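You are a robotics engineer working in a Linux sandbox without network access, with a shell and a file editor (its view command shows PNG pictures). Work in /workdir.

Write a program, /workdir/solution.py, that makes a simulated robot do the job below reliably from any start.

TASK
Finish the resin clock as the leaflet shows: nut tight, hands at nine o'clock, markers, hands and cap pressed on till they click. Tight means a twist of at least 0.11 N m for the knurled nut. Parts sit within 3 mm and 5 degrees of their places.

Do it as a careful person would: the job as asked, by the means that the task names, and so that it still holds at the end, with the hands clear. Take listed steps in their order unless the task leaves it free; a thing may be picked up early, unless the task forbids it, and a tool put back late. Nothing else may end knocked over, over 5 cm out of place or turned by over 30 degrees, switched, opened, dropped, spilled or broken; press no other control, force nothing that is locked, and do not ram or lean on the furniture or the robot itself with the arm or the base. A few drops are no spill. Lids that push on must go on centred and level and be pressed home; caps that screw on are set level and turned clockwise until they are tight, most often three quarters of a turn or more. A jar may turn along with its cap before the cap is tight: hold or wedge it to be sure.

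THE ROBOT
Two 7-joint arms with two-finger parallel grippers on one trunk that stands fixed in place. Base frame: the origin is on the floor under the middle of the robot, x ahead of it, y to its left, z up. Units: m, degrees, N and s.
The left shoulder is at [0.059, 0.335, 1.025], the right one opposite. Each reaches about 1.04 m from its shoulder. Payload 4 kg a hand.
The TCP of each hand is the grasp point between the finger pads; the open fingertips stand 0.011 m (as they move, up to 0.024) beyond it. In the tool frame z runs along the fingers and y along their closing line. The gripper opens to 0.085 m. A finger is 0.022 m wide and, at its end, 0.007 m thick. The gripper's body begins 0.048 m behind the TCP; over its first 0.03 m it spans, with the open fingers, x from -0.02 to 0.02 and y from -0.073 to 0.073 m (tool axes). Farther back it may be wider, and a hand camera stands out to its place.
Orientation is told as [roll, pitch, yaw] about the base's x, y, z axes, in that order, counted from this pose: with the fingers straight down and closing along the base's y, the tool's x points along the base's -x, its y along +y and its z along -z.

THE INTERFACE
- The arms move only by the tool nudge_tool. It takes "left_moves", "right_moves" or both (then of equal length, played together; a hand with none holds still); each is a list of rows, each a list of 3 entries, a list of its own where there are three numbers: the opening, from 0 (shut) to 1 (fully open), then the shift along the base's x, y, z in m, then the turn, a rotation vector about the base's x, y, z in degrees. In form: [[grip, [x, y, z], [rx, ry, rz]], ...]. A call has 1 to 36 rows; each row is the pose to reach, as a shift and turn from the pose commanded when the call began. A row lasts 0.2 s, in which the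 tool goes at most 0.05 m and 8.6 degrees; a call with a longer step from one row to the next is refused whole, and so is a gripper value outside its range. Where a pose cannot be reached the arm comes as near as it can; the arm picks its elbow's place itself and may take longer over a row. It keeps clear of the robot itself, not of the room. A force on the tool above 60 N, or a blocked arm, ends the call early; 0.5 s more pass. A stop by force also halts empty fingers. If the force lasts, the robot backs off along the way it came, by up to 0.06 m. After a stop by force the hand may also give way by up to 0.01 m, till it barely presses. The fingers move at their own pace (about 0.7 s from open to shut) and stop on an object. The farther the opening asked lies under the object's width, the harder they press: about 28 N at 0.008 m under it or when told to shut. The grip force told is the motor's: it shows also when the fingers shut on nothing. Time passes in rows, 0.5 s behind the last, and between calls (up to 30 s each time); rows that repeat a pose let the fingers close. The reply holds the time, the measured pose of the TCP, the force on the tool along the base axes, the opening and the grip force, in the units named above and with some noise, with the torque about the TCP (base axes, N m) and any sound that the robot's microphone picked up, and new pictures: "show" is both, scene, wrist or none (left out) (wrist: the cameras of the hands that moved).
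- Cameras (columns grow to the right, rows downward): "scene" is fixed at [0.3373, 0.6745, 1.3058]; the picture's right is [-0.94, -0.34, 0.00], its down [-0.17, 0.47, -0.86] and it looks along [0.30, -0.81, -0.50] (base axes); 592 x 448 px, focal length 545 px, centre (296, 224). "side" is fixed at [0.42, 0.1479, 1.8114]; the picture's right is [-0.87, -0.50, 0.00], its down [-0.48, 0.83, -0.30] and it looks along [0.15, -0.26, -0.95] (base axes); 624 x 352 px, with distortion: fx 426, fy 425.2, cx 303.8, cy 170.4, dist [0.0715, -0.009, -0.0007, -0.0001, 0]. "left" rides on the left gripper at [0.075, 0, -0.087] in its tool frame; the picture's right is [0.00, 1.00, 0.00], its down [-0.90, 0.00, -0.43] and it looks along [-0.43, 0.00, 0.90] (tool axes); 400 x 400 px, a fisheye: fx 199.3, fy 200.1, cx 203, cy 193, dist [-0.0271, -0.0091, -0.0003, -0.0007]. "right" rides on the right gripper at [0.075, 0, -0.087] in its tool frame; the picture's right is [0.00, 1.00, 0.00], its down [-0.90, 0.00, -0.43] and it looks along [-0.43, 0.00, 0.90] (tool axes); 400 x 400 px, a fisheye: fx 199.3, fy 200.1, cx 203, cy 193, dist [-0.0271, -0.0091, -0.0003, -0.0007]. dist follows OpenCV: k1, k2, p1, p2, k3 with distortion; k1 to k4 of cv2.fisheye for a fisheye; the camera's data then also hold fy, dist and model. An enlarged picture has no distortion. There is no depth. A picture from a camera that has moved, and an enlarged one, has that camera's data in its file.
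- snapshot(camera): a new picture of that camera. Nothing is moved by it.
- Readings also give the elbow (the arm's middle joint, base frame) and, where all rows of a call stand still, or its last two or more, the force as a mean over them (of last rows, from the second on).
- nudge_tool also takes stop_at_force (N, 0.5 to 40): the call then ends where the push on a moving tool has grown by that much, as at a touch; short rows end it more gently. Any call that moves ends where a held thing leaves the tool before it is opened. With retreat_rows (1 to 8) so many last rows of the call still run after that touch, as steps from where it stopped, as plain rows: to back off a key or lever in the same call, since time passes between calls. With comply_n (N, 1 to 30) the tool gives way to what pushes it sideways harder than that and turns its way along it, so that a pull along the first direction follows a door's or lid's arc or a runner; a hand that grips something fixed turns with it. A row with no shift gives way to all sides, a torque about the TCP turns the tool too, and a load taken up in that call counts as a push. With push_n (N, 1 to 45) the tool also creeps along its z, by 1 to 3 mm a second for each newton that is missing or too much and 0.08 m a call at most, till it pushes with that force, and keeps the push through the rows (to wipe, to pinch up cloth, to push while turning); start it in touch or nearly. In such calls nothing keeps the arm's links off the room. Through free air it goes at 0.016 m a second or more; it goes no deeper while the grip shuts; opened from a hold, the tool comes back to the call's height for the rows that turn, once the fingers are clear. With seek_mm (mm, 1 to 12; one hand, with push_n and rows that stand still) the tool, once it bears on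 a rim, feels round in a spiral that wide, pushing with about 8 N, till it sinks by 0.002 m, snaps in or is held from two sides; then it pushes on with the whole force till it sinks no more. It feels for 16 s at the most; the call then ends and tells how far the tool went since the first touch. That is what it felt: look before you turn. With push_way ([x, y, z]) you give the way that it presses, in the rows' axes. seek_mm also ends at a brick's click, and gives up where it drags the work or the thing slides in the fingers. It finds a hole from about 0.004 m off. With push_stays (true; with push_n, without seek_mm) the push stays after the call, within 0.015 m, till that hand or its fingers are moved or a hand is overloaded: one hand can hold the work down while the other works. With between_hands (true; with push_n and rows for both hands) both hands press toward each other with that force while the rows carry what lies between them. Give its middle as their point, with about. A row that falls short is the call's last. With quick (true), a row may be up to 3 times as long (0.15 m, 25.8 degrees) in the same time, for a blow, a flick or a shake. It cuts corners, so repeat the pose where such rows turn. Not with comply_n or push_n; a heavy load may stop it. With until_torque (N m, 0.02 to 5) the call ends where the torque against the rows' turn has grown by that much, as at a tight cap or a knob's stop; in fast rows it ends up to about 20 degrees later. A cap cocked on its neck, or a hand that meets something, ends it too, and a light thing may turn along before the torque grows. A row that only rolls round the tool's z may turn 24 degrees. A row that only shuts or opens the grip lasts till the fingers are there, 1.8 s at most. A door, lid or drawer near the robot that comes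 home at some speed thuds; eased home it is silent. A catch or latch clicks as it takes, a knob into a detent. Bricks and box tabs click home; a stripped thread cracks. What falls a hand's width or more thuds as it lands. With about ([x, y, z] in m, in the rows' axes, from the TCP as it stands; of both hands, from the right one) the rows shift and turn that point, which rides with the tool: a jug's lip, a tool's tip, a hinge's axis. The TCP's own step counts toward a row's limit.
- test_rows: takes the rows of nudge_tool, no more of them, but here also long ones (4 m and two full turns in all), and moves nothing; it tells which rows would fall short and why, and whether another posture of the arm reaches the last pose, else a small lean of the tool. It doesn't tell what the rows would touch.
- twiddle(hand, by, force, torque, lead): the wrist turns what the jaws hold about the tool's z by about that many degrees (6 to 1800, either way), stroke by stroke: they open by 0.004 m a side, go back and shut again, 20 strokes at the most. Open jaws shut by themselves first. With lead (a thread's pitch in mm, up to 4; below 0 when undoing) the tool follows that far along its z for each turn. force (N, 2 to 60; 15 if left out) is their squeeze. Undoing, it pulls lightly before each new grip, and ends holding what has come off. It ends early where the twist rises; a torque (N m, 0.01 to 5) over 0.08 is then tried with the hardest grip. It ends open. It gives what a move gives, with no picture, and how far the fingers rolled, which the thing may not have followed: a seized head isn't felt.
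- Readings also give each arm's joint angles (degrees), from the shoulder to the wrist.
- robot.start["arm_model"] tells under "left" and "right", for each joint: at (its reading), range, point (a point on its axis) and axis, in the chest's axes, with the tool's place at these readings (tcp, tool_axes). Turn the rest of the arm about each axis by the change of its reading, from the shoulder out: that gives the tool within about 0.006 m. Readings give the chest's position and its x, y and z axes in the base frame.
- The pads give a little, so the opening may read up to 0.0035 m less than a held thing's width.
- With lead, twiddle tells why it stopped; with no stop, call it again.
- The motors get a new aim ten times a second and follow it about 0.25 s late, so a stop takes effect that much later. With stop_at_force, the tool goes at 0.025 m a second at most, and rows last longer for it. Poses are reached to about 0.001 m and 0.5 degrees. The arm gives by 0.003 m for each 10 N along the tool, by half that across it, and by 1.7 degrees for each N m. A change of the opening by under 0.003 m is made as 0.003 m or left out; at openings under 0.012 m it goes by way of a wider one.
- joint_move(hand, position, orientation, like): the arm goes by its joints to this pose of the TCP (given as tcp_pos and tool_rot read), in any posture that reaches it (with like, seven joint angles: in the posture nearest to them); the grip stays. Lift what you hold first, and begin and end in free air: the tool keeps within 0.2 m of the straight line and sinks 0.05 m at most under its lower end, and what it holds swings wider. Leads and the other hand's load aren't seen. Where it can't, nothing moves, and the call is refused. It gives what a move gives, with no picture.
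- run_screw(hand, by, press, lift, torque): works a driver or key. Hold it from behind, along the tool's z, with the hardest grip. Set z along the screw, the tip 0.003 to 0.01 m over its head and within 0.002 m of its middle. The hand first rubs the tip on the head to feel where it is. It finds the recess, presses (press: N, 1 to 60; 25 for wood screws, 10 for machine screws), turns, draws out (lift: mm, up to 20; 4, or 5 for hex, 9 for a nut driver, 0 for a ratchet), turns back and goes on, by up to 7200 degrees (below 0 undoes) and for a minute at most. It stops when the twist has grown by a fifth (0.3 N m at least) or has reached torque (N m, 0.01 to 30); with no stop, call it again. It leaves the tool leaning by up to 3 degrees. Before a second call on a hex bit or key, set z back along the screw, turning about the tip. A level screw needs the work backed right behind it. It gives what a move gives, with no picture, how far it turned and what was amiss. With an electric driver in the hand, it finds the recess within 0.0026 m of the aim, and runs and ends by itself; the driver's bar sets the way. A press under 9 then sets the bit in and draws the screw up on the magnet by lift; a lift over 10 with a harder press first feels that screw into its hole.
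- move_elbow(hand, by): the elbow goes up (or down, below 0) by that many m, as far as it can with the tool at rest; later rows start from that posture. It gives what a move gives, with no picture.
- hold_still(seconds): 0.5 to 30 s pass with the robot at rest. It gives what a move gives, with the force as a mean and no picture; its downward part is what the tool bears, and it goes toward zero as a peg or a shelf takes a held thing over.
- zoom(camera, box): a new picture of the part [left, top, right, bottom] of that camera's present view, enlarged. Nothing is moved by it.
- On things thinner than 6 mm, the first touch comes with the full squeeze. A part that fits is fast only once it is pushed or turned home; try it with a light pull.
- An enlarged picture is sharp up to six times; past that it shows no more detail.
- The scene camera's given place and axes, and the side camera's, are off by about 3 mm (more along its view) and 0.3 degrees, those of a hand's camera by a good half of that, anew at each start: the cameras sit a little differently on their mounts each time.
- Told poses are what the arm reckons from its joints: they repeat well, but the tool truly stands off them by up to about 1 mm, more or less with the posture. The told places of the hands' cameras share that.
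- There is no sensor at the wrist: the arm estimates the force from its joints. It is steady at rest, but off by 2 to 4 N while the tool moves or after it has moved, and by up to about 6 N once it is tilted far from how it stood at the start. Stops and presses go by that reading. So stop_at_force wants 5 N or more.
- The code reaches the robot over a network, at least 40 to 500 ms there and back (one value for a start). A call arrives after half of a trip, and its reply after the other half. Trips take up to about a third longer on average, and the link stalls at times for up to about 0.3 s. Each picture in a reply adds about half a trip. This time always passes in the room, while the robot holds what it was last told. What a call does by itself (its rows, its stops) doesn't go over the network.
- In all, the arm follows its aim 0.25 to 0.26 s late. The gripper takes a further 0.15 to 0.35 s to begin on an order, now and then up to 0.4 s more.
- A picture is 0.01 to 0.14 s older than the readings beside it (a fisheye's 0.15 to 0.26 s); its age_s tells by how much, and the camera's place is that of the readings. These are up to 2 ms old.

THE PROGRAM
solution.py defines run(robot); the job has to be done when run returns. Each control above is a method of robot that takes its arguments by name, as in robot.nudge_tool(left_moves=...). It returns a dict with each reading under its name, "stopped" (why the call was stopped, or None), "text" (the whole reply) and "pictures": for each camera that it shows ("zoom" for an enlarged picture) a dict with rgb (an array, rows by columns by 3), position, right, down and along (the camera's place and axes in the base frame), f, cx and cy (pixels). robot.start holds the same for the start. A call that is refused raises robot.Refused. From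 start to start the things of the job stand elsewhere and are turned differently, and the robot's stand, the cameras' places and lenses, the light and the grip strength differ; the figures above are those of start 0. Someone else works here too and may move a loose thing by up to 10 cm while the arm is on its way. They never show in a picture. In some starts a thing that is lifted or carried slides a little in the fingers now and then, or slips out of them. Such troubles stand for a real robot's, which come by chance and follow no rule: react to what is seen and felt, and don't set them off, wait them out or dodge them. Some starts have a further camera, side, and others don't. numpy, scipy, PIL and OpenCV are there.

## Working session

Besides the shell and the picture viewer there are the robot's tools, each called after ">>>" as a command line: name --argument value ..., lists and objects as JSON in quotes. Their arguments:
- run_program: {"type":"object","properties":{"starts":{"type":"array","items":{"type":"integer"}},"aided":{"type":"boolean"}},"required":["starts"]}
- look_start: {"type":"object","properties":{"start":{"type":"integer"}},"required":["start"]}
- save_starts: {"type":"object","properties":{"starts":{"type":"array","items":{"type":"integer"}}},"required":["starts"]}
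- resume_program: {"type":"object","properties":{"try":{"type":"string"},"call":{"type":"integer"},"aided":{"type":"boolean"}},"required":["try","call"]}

Start 0 reads:
t: 0.0
left_tcp_pos: [0.4336, 0.1527, 1.052]
left_tool_rot: [0.0, 0.0, 0.0]
left_contact_force: [0.0, 0.0, 0.0]
left_ft_torque: [0.0, 0.0, 0.0]
left_grip_width: 0.0851
left_finger_force: 0.0
left_joint angles: [-5.9, 20.0, -43.9, 87.0, 14.0, 78.6, 141.0]
left_elbow: [0.1981, 0.352, 1.4221]
right_tcp_pos: [0.4574, -0.2935, 1.0654]
right_tool_rot: [-0.1, -0.1, 0.1]
right_contact_force: [0.0, 0.0, 0.0]
right_ft_torque: [0.0, 0.0, 0.0]
right_grip_width: 0.0851
right_finger_force: 0.1
right_joint angles: [-43.6, 31.8, -80.6, 87.3, 31.5, 87.3, 143.1]
right_elbow: [0.2091, -0.4871, 1.3859]
chest position: [-0.0001, 0.0002, 1.0249]
chest axes: [[1.0, 0.0, 0.0], [0.0, 1.0, 0.0], [0.0, 0.0, 1.0]]
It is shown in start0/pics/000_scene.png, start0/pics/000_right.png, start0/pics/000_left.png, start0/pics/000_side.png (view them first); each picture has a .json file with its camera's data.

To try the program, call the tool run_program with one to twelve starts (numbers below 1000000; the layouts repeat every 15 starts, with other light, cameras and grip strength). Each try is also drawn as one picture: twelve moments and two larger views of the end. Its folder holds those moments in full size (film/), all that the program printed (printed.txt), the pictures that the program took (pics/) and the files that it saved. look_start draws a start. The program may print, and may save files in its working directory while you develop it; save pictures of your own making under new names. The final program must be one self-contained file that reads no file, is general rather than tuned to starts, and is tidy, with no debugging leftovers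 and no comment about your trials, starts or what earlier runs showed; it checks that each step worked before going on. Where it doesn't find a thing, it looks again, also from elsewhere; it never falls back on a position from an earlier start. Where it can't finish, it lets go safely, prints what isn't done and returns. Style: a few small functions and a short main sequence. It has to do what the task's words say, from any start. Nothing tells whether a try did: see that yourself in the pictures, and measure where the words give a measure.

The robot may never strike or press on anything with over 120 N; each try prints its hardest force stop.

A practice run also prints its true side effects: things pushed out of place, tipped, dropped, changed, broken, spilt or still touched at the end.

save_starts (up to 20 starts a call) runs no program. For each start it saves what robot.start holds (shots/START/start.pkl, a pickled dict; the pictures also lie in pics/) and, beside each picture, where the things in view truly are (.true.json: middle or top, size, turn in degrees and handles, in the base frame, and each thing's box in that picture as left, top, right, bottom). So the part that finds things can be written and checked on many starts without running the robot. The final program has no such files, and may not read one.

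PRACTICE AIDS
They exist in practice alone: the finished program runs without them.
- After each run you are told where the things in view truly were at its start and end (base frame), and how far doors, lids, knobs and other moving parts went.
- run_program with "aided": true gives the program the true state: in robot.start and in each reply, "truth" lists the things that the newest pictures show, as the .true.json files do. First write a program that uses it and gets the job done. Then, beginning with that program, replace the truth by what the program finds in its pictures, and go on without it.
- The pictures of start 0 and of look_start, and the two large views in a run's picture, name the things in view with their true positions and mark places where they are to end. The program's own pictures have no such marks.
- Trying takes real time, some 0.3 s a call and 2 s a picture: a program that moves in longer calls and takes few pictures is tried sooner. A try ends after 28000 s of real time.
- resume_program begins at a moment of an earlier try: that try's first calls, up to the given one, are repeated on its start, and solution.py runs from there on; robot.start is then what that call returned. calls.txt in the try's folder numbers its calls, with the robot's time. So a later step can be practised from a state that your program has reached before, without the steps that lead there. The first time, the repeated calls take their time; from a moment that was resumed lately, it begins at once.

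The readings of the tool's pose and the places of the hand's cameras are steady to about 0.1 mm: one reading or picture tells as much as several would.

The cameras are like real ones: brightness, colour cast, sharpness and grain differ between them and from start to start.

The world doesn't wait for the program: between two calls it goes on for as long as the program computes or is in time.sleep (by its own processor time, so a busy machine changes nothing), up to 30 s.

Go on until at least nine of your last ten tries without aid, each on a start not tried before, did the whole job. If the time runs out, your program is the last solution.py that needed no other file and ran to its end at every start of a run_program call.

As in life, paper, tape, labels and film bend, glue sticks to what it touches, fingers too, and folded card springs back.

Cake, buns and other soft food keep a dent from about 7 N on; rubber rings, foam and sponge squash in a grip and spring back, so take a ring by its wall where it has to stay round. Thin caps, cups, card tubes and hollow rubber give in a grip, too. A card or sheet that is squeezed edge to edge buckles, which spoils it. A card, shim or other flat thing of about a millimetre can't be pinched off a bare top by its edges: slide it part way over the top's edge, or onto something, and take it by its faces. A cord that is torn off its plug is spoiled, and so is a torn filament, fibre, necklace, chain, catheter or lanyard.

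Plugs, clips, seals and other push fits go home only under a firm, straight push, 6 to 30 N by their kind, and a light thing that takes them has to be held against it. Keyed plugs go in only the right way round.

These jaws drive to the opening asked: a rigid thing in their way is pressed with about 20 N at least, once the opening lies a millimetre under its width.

```bash
cd /workdir; ls -laR . | head -50; cat start0/pics/*.json; nproc; free -g; python3 -c "import cv2, numpy, scipy; print(cv2.__version__, numpy.__version__, scipy.__version__)"
```

```text
.:
total 16
drwxr-xr-x  4 agent agent 4096 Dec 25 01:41 .
drwxr-xr-x 22 root  root  4096 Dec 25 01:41 ..
drwxr-xr-x  2 agent agent 4096 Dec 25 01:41 pics
drwxr-xr-x  3 agent agent 4096 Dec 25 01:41 start0

./pics:
total 8
drwxr-xr-x 2 agent agent 4096 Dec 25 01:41 .
drwxr-xr-x 4 agent agent 4096 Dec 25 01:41 ..

./start0:
total 12
drwxr-xr-x 3 agent agent 4096 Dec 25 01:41 .
drwxr-xr-x 4 agent agent 4096 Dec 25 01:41 ..
drwxr-xr-x 2 agent agent 4096 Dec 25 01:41 pics

./start0/pics:
total 1220
drwxr-xr-x 2 agent agent   4096 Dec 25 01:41 .
drwxr-xr-x 3 agent agent   4096 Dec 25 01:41 ..
-rw-r--r-- 1 agent agent    272 Jan  1  1970 000_left.json
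-rw-r--r-- 1 agent agent 211855 Jan  1  1970 000_left.png
-rw-r--r-- 1 agent agent    274 Jan  1  1970 000_right.json
-rw-r--r-- 1 agent agent 225605 Jan  1  1970 000_right.png
-rw-r--r-- 1 agent agent    199 Jan  1  1970 000_scene.json
-rw-r--r-- 1 agent agent 452316 Jan  1  1970 000_scene.png
-rw-r--r-- 1 agent agent    275 Jan  1  1970 000_side.json
-rw-r--r-- 1 agent agent 327162 Jan  1  1970 000_side.png
{"position": [0.3589, 0.1526, 1.1395], "right": [-0.0016, 1.0, 0.001], "down": [0.9028, 0.001, 0.4301], "along": [0.4301, 0.0016, -0.9028], "f": 199.3, "cx": 203.0, "cy": 193.0, "fy": 200.1, "dist": [-0.0271, -0.0091, -0.0003, -0.0007], "model": "fisheye", "age_s": 0.195}{"position": [0.3811, -0.2935, 1.1513], "right": [-0.0036, 1.0, -0.0008], "down": [0.9019, 0.0036, 0.432], "along": [0.432, 0.0008, -0.9019], "f": 199.3, "cx": 203.0, "cy": 193.0, "fy": 200.1, "dist": [-0.0271, -0.0091, -0.0003, -0.0007], "model": "fisheye", "age_s": 0.192}{"position": [0.3373, 0.6745, 1.3058], "right": [-0.9394, -0.3428, 0.0], "down": [-0.1729, 0.4737, -0.8635], "along": [0.2961, -0.8112, -0.5043], "f": 545.4, "cx": 296.0, "cy": 224.0, "age_s": 0.096}{"position": [0.42, 0.1479, 1.8114], "right": [-0.8662, -0.4997, 0.0], "down": [-0.476, 0.8251, -0.3044], "along": [0.1521, -0.2637, -0.9525], "f": 426.0, "cx": 303.8, "cy": 170.4, "fy": 425.2, "dist": [0.0715, -0.009, -0.0007, -0.0001, 0], "model": "radial", "age_s": 0.084}2
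               total        used        free      shared  buff/cache   available
Mem:               3           0           3           0           0           3
Swap:              0           0           0
4.12.0 2.3.5 1.16.1
```

View /workdir/start0/pics/000_scene.png

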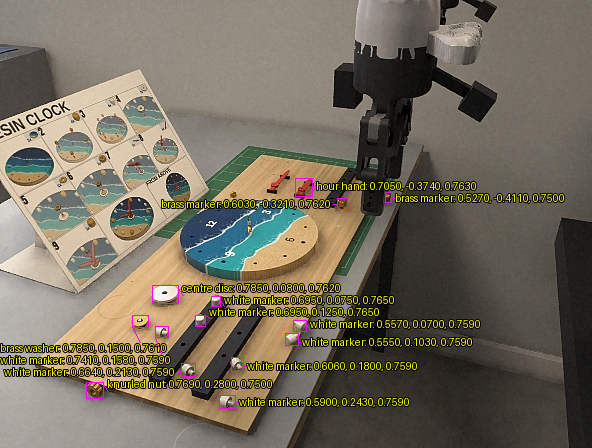

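View /workdir/start0/pics/000_right.png

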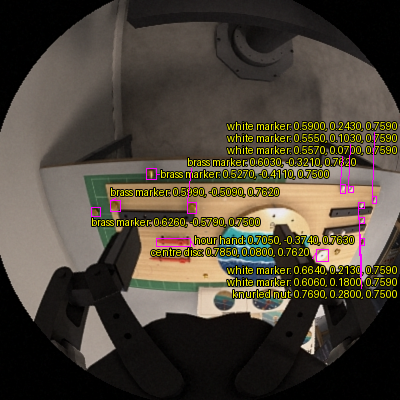

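View /workdir/start0/pics/000_left.png

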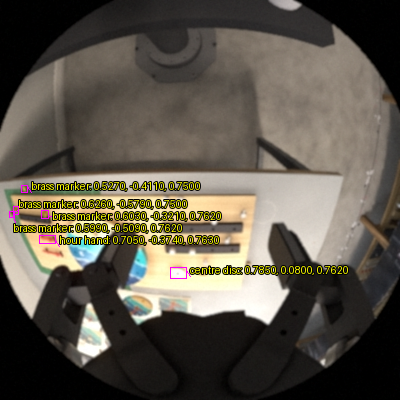

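View /workdir/start0/pics/000_side.png

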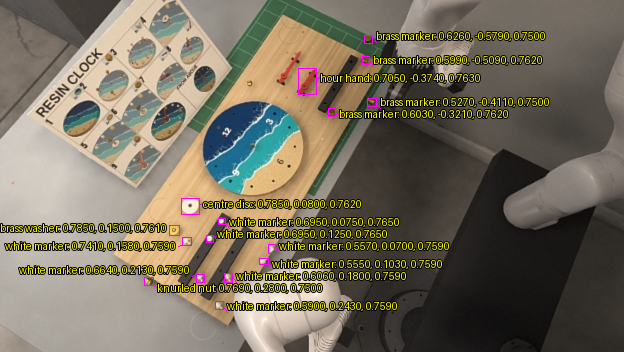

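>>> save_starts --starts '[0,1,2,3,4,5,6,7,8,9,10,11,12,13,14]'

```text
shots/0: start.pkl, pics/000_scene.true.json, pics/000_right.true.json, pics/000_left.true.json, pics/000_side.true.json
shots/1: start.pkl, pics/000_scene.true.json, pics/000_right.true.json, pics/000_left.true.json, pics/000_side.true.json
shots/2: start.pkl, pics/000_scene.true.json, pics/000_right.true.json, pics/000_left.true.json, pics/000_side.true.json
shots/3: start.pkl, pics/000_scene.true.json, pics/000_right.true.json, pics/000_left.true.json, pics/000_side.true.json
shots/4: start.pkl, pics/000_scene.true.json, pics/000_right.true.json, pics/000_left.true.json, pics/000_side.true.json
shots/5: start.pkl, pics/000_scene.true.json, pics/000_right.true.json, pics/000_left.true.json, pics/000_side.true.json
shots/6: start.pkl, pics/000_scene.true.json, pics/000_right.true.json, pics/000_left.true.json, pics/000_side.true.json
shots/7: start.pkl, pics/000_scene.true.json, pics/000_right.true.json, pics/000_left.true.json, pics/000_side.true.json
shots/8: start.pkl, pics/000_scene.true.json, pics/000_right.true.json, pics/000_left.true.json, pics/000_side.true.json
shots/9: start.pkl, pics/000_scene.true.json, pics/000_right.true.json, pics/000_left.true.json, pics/000_side.true.json
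shots/10: start.pkl, pics/000_scene.true.json, pics/000_right.true.json, pics/000_left.true.json, pics/000_side.true.json
shots/11: start.pkl, pics/000_scene.true.json, pics/000_right.true.json, pics/000_left.true.json, pics/000_side.true.json
shots/12: start.pkl, pics/000_scene.true.json, pics/000_right.true.json, pics/000_left.true.json, pics/000_side.true.json
shots/13: start.pkl, 
shots/14: start.pkl, pics/000_scene.true.json, pics/000_right.true.json, pics/000_left.true.json, pics/000_side.true.json
```

>>> look_start --start 1

```text
t: 0.0
left_tcp_pos: [0.5169, 0.1672, 1.0016]
left_tool_rot: [0.0, 0.0, 0.0]
left_contact_force: [0.0, 0.0, 0.0]
left_ft_torque: [0.0, 0.0, 0.0]
left_grip_width: 0.0853
left_finger_force: 0.0
left_joint angles: [-3.4, 31.0, -38.1, 80.0, 19.2, 75.5, 144.5]
left_elbow: [0.2731, 0.349, 1.387]
right_tcp_pos: [0.4939, -0.2262, 1.004]
right_tool_rot: [0.0, 0.0, 0.0]
right_contact_force: [0.0, 0.0, 0.0]
right_ft_torque: [0.0, 0.0, 0.0]
right_grip_width: 0.0853
right_finger_force: 0.1
right_joint angles: [-24.8, 34.4, -63.9, 87.1, 31.2, 78.1, 138.3]
right_elbow: [0.2679, -0.4359, 1.375]
chest position: [-0.0001, -0.0001, 1.0247]
chest axes: [[1.0, 0.0, 0.0], [0.0, 1.0, 0.0], [0.0, 0.0, 1.0]]
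pictures: runs/002_start1/pics/000_scene.png, runs/002_start1/pics/000_right.png, runs/002_start1/pics/000_left.png, runs/002_start1/pics/000_side.png
```

```bash
cd /workdir; ls -R shots/0 shots/13 runs; cat shots/0/pics/000_side.true.json; echo; python3 -c "
import pickle
s=pickle.load(open('shots/0/start.pkl','rb'))
for k,v in s.items():
    if k=='pictures':
        for c,p in v.items(): print(c,{a:(b if a!='rgb' else b.shape) for a,b in p.items()})
    else: print(k,repr(v))
"
```

```text
runs:
002_start1

runs/002_start1:
pics

runs/002_start1/pics:
000_left.json
000_left.png
000_right.json
000_right.png
000_scene.json
000_scene.png
000_side.json
000_side.png

shots/0:
pics
start.pkl

shots/0/pics:
000_left.json
000_left.png
000_left.true.json
000_right.json
000_right.png
000_right.true.json
000_scene.json
000_scene.png
000_scene.true.json
000_side.json
000_side.png
000_side.true.json

shots/13:
pics
start.pkl

shots/13/pics:
000_left.json
000_left.png
000_right.json
000_right.png
000_scene.json
000_scene.png
000_side.json
000_side.png
{"time_s": 0.0, "things": [{"name": "centre disc", "centre": [0.785, 0.08, 0.762], "size": [0.042, 0.04, 0.005], "yaw": -90.0, "tilt": 0, "foot_top_z": [0.76, 0.765], "box": [181, 198, 199, 214]}, {"name": "brass washer", "centre": [0.785, 0.15, 0.761], "size": [0.025, 0.024, 0.002], "yaw": -90.0, "tilt": 0, "foot_top_z": [0.76, 0.762], "box": [169, 225, 179, 235]}, {"name": "brass marker", "centre": [0.626, -0.579, 0.75], "size": [0.02, 0.02, 0.02], "yaw": 168.0, "tilt": 0, "foot_top_z": [0.74, 0.76], "box": [364, 35, 372, 43]}, {"name": "brass marker", "centre": [0.599, -0.509, 0.762], "size": [0.02, 0.02, 0.02], "yaw": -171.0, "tilt": 0, "foot_top_z": [0.752, 0.772], "box": [362, 56, 369, 64]}, {"name": "brass marker", "centre":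 [0.527, -0.411, 0.75], "size": [0.02, 0.02, 0.02], "yaw": 78.0, "tilt": 92, "foot_top_z": [0.738, 0.762], "box": [367, 98, 376, 106]}, {"name": "brass marker", "centre": [0.603, -0.321, 0.762], "size": [0.02, 0.02, 0.02], "yaw": 97.0, "tilt": 0, "foot_top_z": [0.752, 0.772], "box": [328, 108, 335, 116]}, {"name": "white marker", "centre": [0.695, 0.075, 0.765], "size": [0.014, 0.014, 0.019], "yaw": -90.0, "tilt": 0, "foot_top_z": [0.756, 0.775], "box": [218, 218, 225, 224]}, {"name": "white marker", "centre": [0.695, 0.125, 0.765], "size": [0.014, 0.014, 0.019], "yaw": -90.0, "tilt": 0, "foot_top_z": [0.756, 0.775], "box": [206, 235, 213, 242]}, {"name": "white marker", "centre": [0.741, 0.158, 0.759], "size": [0.014, 0.014, 0.019], "yaw": 72.0, "tilt": 92, "foot_top_z": [0.75, 0.767], "box": [182, 237, 191, 245]}, {"name": "white marker", "centre": [0.664, 0.213, 0.759], "size": [0.014, 0.014, 0.019], "yaw": 54.0, "tilt": 92, "foot_top_z": [0.75, 0.767], "box": [196, 274, 204, 282]}, {"name": "white marker", "centre": [0.557, 0.07, 0.759], "size": [0.014, 0.014, 0.019], "yaw": 84.0, "tilt": 92, "foot_top_z": [0.75, 0.767], "box": [268, 244, 275, 253]}, {"name": "white marker", "centre": [0.555, 0.103, 0.759], "size": [0.014, 0.014, 0.019], "yaw": -16.0, "tilt": 92, "foot_top_z": [0.75, 0.767], "box": [259, 258, 268, 264]}, {"name": "white marker", "centre": [0.606, 0.18, 0.759], "size": [0.014, 0.014, 0.019], "yaw": 42.0, "tilt": 92, "foot_top_z": [0.75, 0.767], "box": [224, 273, 232, 282]}, {"name": "white marker", "centre": [0.59, 0.243, 0.759], "size": [0.014, 0.014, 0.019], "yaw": 70.0, "tilt": 92, "foot_top_z": [0.75, 0.767], "box": [215, 301, 223, 309]}, {"name": "knurled nut", "centre": [0.769, 0.28, 0.75], "size": [0.021, 0.02, 0.008], "yaw": -3.0, "tilt": 90,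 "foot_top_z": [0.736, 0.764], "box": [144, 277, 153, 285]}, {"name": "hour hand", "centre": [0.705, -0.374, 0.763], "size": [0.088, 0.018, 0.007], "yaw": 90.0, "tilt": 0, "foot_top_z": [0.76, 0.767], "box": [298, 68, 316, 94]}]}
stopped None
text 't: 0.0\nleft_tcp_pos: [0.4336, 0.1527, 1.052]\nleft_tool_rot: [0.0, 0.0, 0.0]\nleft_contact_force: [0.0, 0.0, 0.0]\nleft_ft_torque: [0.0, 0.0, 0.0]\nleft_grip_width: 0.0851\nleft_finger_force: 0.0\nleft_joint angles: [-5.9, 20.0, -43.9, 87.0, 14.0, 78.6, 141.0]\nleft_elbow: [0.1981, 0.352, 1.4221]\nright_tcp_pos: [0.4574, -0.2935, 1.0654]\nright_tool_rot: [-0.1, -0.1, 0.1]\nright_contact_force: [0.0, 0.0, 0.0]\nright_ft_torque: [0.0, 0.0, 0.0]\nright_grip_width: 0.0851\nright_finger_force: 0.1\nright_joint angles: [-43.6, 31.8, -80.6, 87.3, 31.5, 87.3, 143.1]\nright_elbow: [0.2091, -0.4871, 1.3859]\nchest position: [-0.0001, 0.0002, 1.0249]\nchest axes: [[1.0, 0.0, 0.0], [0.0, 1.0, 0.0], [0.0, 0.0, 1.0]]'
t 0.0
left_tcp_pos [0.4336, 0.1527, 1.052]
left_tool_rot [0.0, 0.0, 0.0]
left_contact_force [0.0, 0.0, 0.0]
left_ft_torque [0.0, 0.0, 0.0]
left_grip_width 0.0851
left_finger_force 0.0
left_joint angles [-5.9, 20.0, -43.9, 87.0, 14.0, 78.6, 141.0]
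left_elbow [0.1981, 0.352, 1.4221]
right_tcp_pos [0.4574, -0.2935, 1.0654]
right_tool_rot [-0.1, -0.1, 0.1]
right_contact_force [0.0, 0.0, 0.0]
right_ft_torque [0.0, 0.0, 0.0]
right_grip_width 0.0851
right_finger_force 0.1
right_joint angles [-43.6, 31.8, -80.6, 87.3, 31.5, 87.3, 143.1]
right_elbow [0.2091, -0.4871, 1.3859]
chest position [-0.0001, 0.0002, 1.0249]
chest axes [[1.0, 0.0, 0.0], [0.0, 1.0, 0.0], [0.0, 0.0, 1.0]]
scene {'position': array([0.3373, 0.6745, 1.3058]), 'right': array([-0.9394, -0.3428,  0.    ]), 'down': array([-0.1729,  0.4737, -0.8635]), 'along': array([ 0.2961, -0.8112, -0.5043]), 'f': 545.4, 'cx': 296.0, 'cy': 224.0, 'age_s': 0.096, 'rgb': (448, 592, 3)}
right {'position': array([ 0.3811, -0.2935,  1.1513]), 'right': array([-3.6e-03,  1.0e+00, -8.0e-04]), 'down': array([0.9019, 0.0036, 0.432 ]), 'along': array([ 4.320e-01,  8.000e-04, -9.019e-01]), 'f': 199.3, 'cx': 203.0, 'cy': 193.0, 'fy': 200.1, 'dist': array([-0.0271, -0.0091, -0.0003, -0.0007]), 'model': 'fisheye', 'age_s': 0.192, 'rgb': (400, 400, 3)}
left {'position': array([0.3589, 0.1526, 1.1395]), 'right': array([-0.0016,  1.    ,  0.001 ]), 'down': array([0.9028, 0.001 , 0.4301]), 'along': array([ 0.4301,  0.0016, -0.9028]), 'f': 199.3, 'cx': 203.0, 'cy': 193.0, 'fy': 200.1, 'dist': array([-0.0271, -0.0091, -0.0003, -0.0007]), 'model': 'fisheye', 'age_s': 0.195, 'rgb': (400, 400, 3)}
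side {'position': array([0.42  , 0.1479, 1.8114]), 'right': array([-0.8662, -0.4997,  0.    ]), 'down': array([-0.476 ,  0.8251, -0.3044]), 'along': array([ 0.1521, -0.2637, -0.9525]), 'f': 426.0, 'cx': 303.8, 'cy': 170.4, 'fy': 425.2, 'dist': array([ 0.0715, -0.009 , -0.0007, -0.0001,  0.    ]), 'model': 'radial', 'age_s': 0.084, 'rgb': (352, 624, 3)}
arm_model {'left': {'at': [-5.93, 19.98, -43.87, 87.01, 14.0, 78.64, 141.0], 'range': [[-175.0, 175.0], [-126.0, 126.0], [-175.0, 175.0], [2.0, 145.0], [-175.0, 175.0], [-117.0, 117.0], [-175.0, 175.0]], 'point': [[0.06, 0.33, -0.1284], [0.0594, 0.3353, 0.0], [0.1303, 0.3491, 0.1977], [0.1981, 0.3515, 0.397], [0.3533, 0.218, 0.3574], [0.434, 0.1526, 0.3365], [0.4339, 0.1525, 0.1691]], 'axis': [[0.0, 0.0, -1.0], [-0.1033, 0.9946, 0.0], [0.3398, 0.0353, 0.9398], [0.5733, 0.7844, -0.2368], [0.7622, -0.6166, -0.197], [0.629, 0.7774, 0.0004], [0.0003, 0.0003, -1.0]], 'slides': [False, False, False, False, False, False, False], 'tcp': [0.4339, 0.1525, 0.027], 'tool_axes': [[-1.0, -0.0005, -0.0003], [-0.0005, 1.0, 0.0003], [0.0003, 0.0003, -1.0]]}, 'right': {'at': [-43.61, 31.8, -80.65, 87.3, 31.5, 87.35, 143.11], 'range': [[-175.0, 175.0], [-126.0, 126.0], [-175.0, 175.0], [2.0, 145.0], [-175.0, 175.0], [-117.0, 117.0], [-175.0, 175.0]], 'point': [[0.06, -0.33, -0.1284], [0.0563, -0.3339, 0.0], [0.1322, -0.415, 0.1788], [0.2093, -0.487, 0.3609], [0.3724, -0.3572, 0.3548], [0.4568, -0.2933, 0.3499], [0.457, -0.2934, 0.1825]], 'axis': [[0.0, 0.0, 1.0], [0.6897, 0.7241, 0.0], [-0.3815, 0.3634, -0.8499], [-0.4952, 0.696, 0.5199], [-0.7976, -0.6014, 0.0455], [-0.6022, 0.7984, -0.0024], [-0.0021, 0.0014, 1.0]], 'slides': [False, False, False, False, False, False, False], 'tcp': [0.4573, -0.2936, 0.0404], 'tool_axes': [[-1.0, -0.0023,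 -0.0021], [-0.0023, 1.0, -0.0014], [0.0021, -0.0014, -1.0]]}}
```

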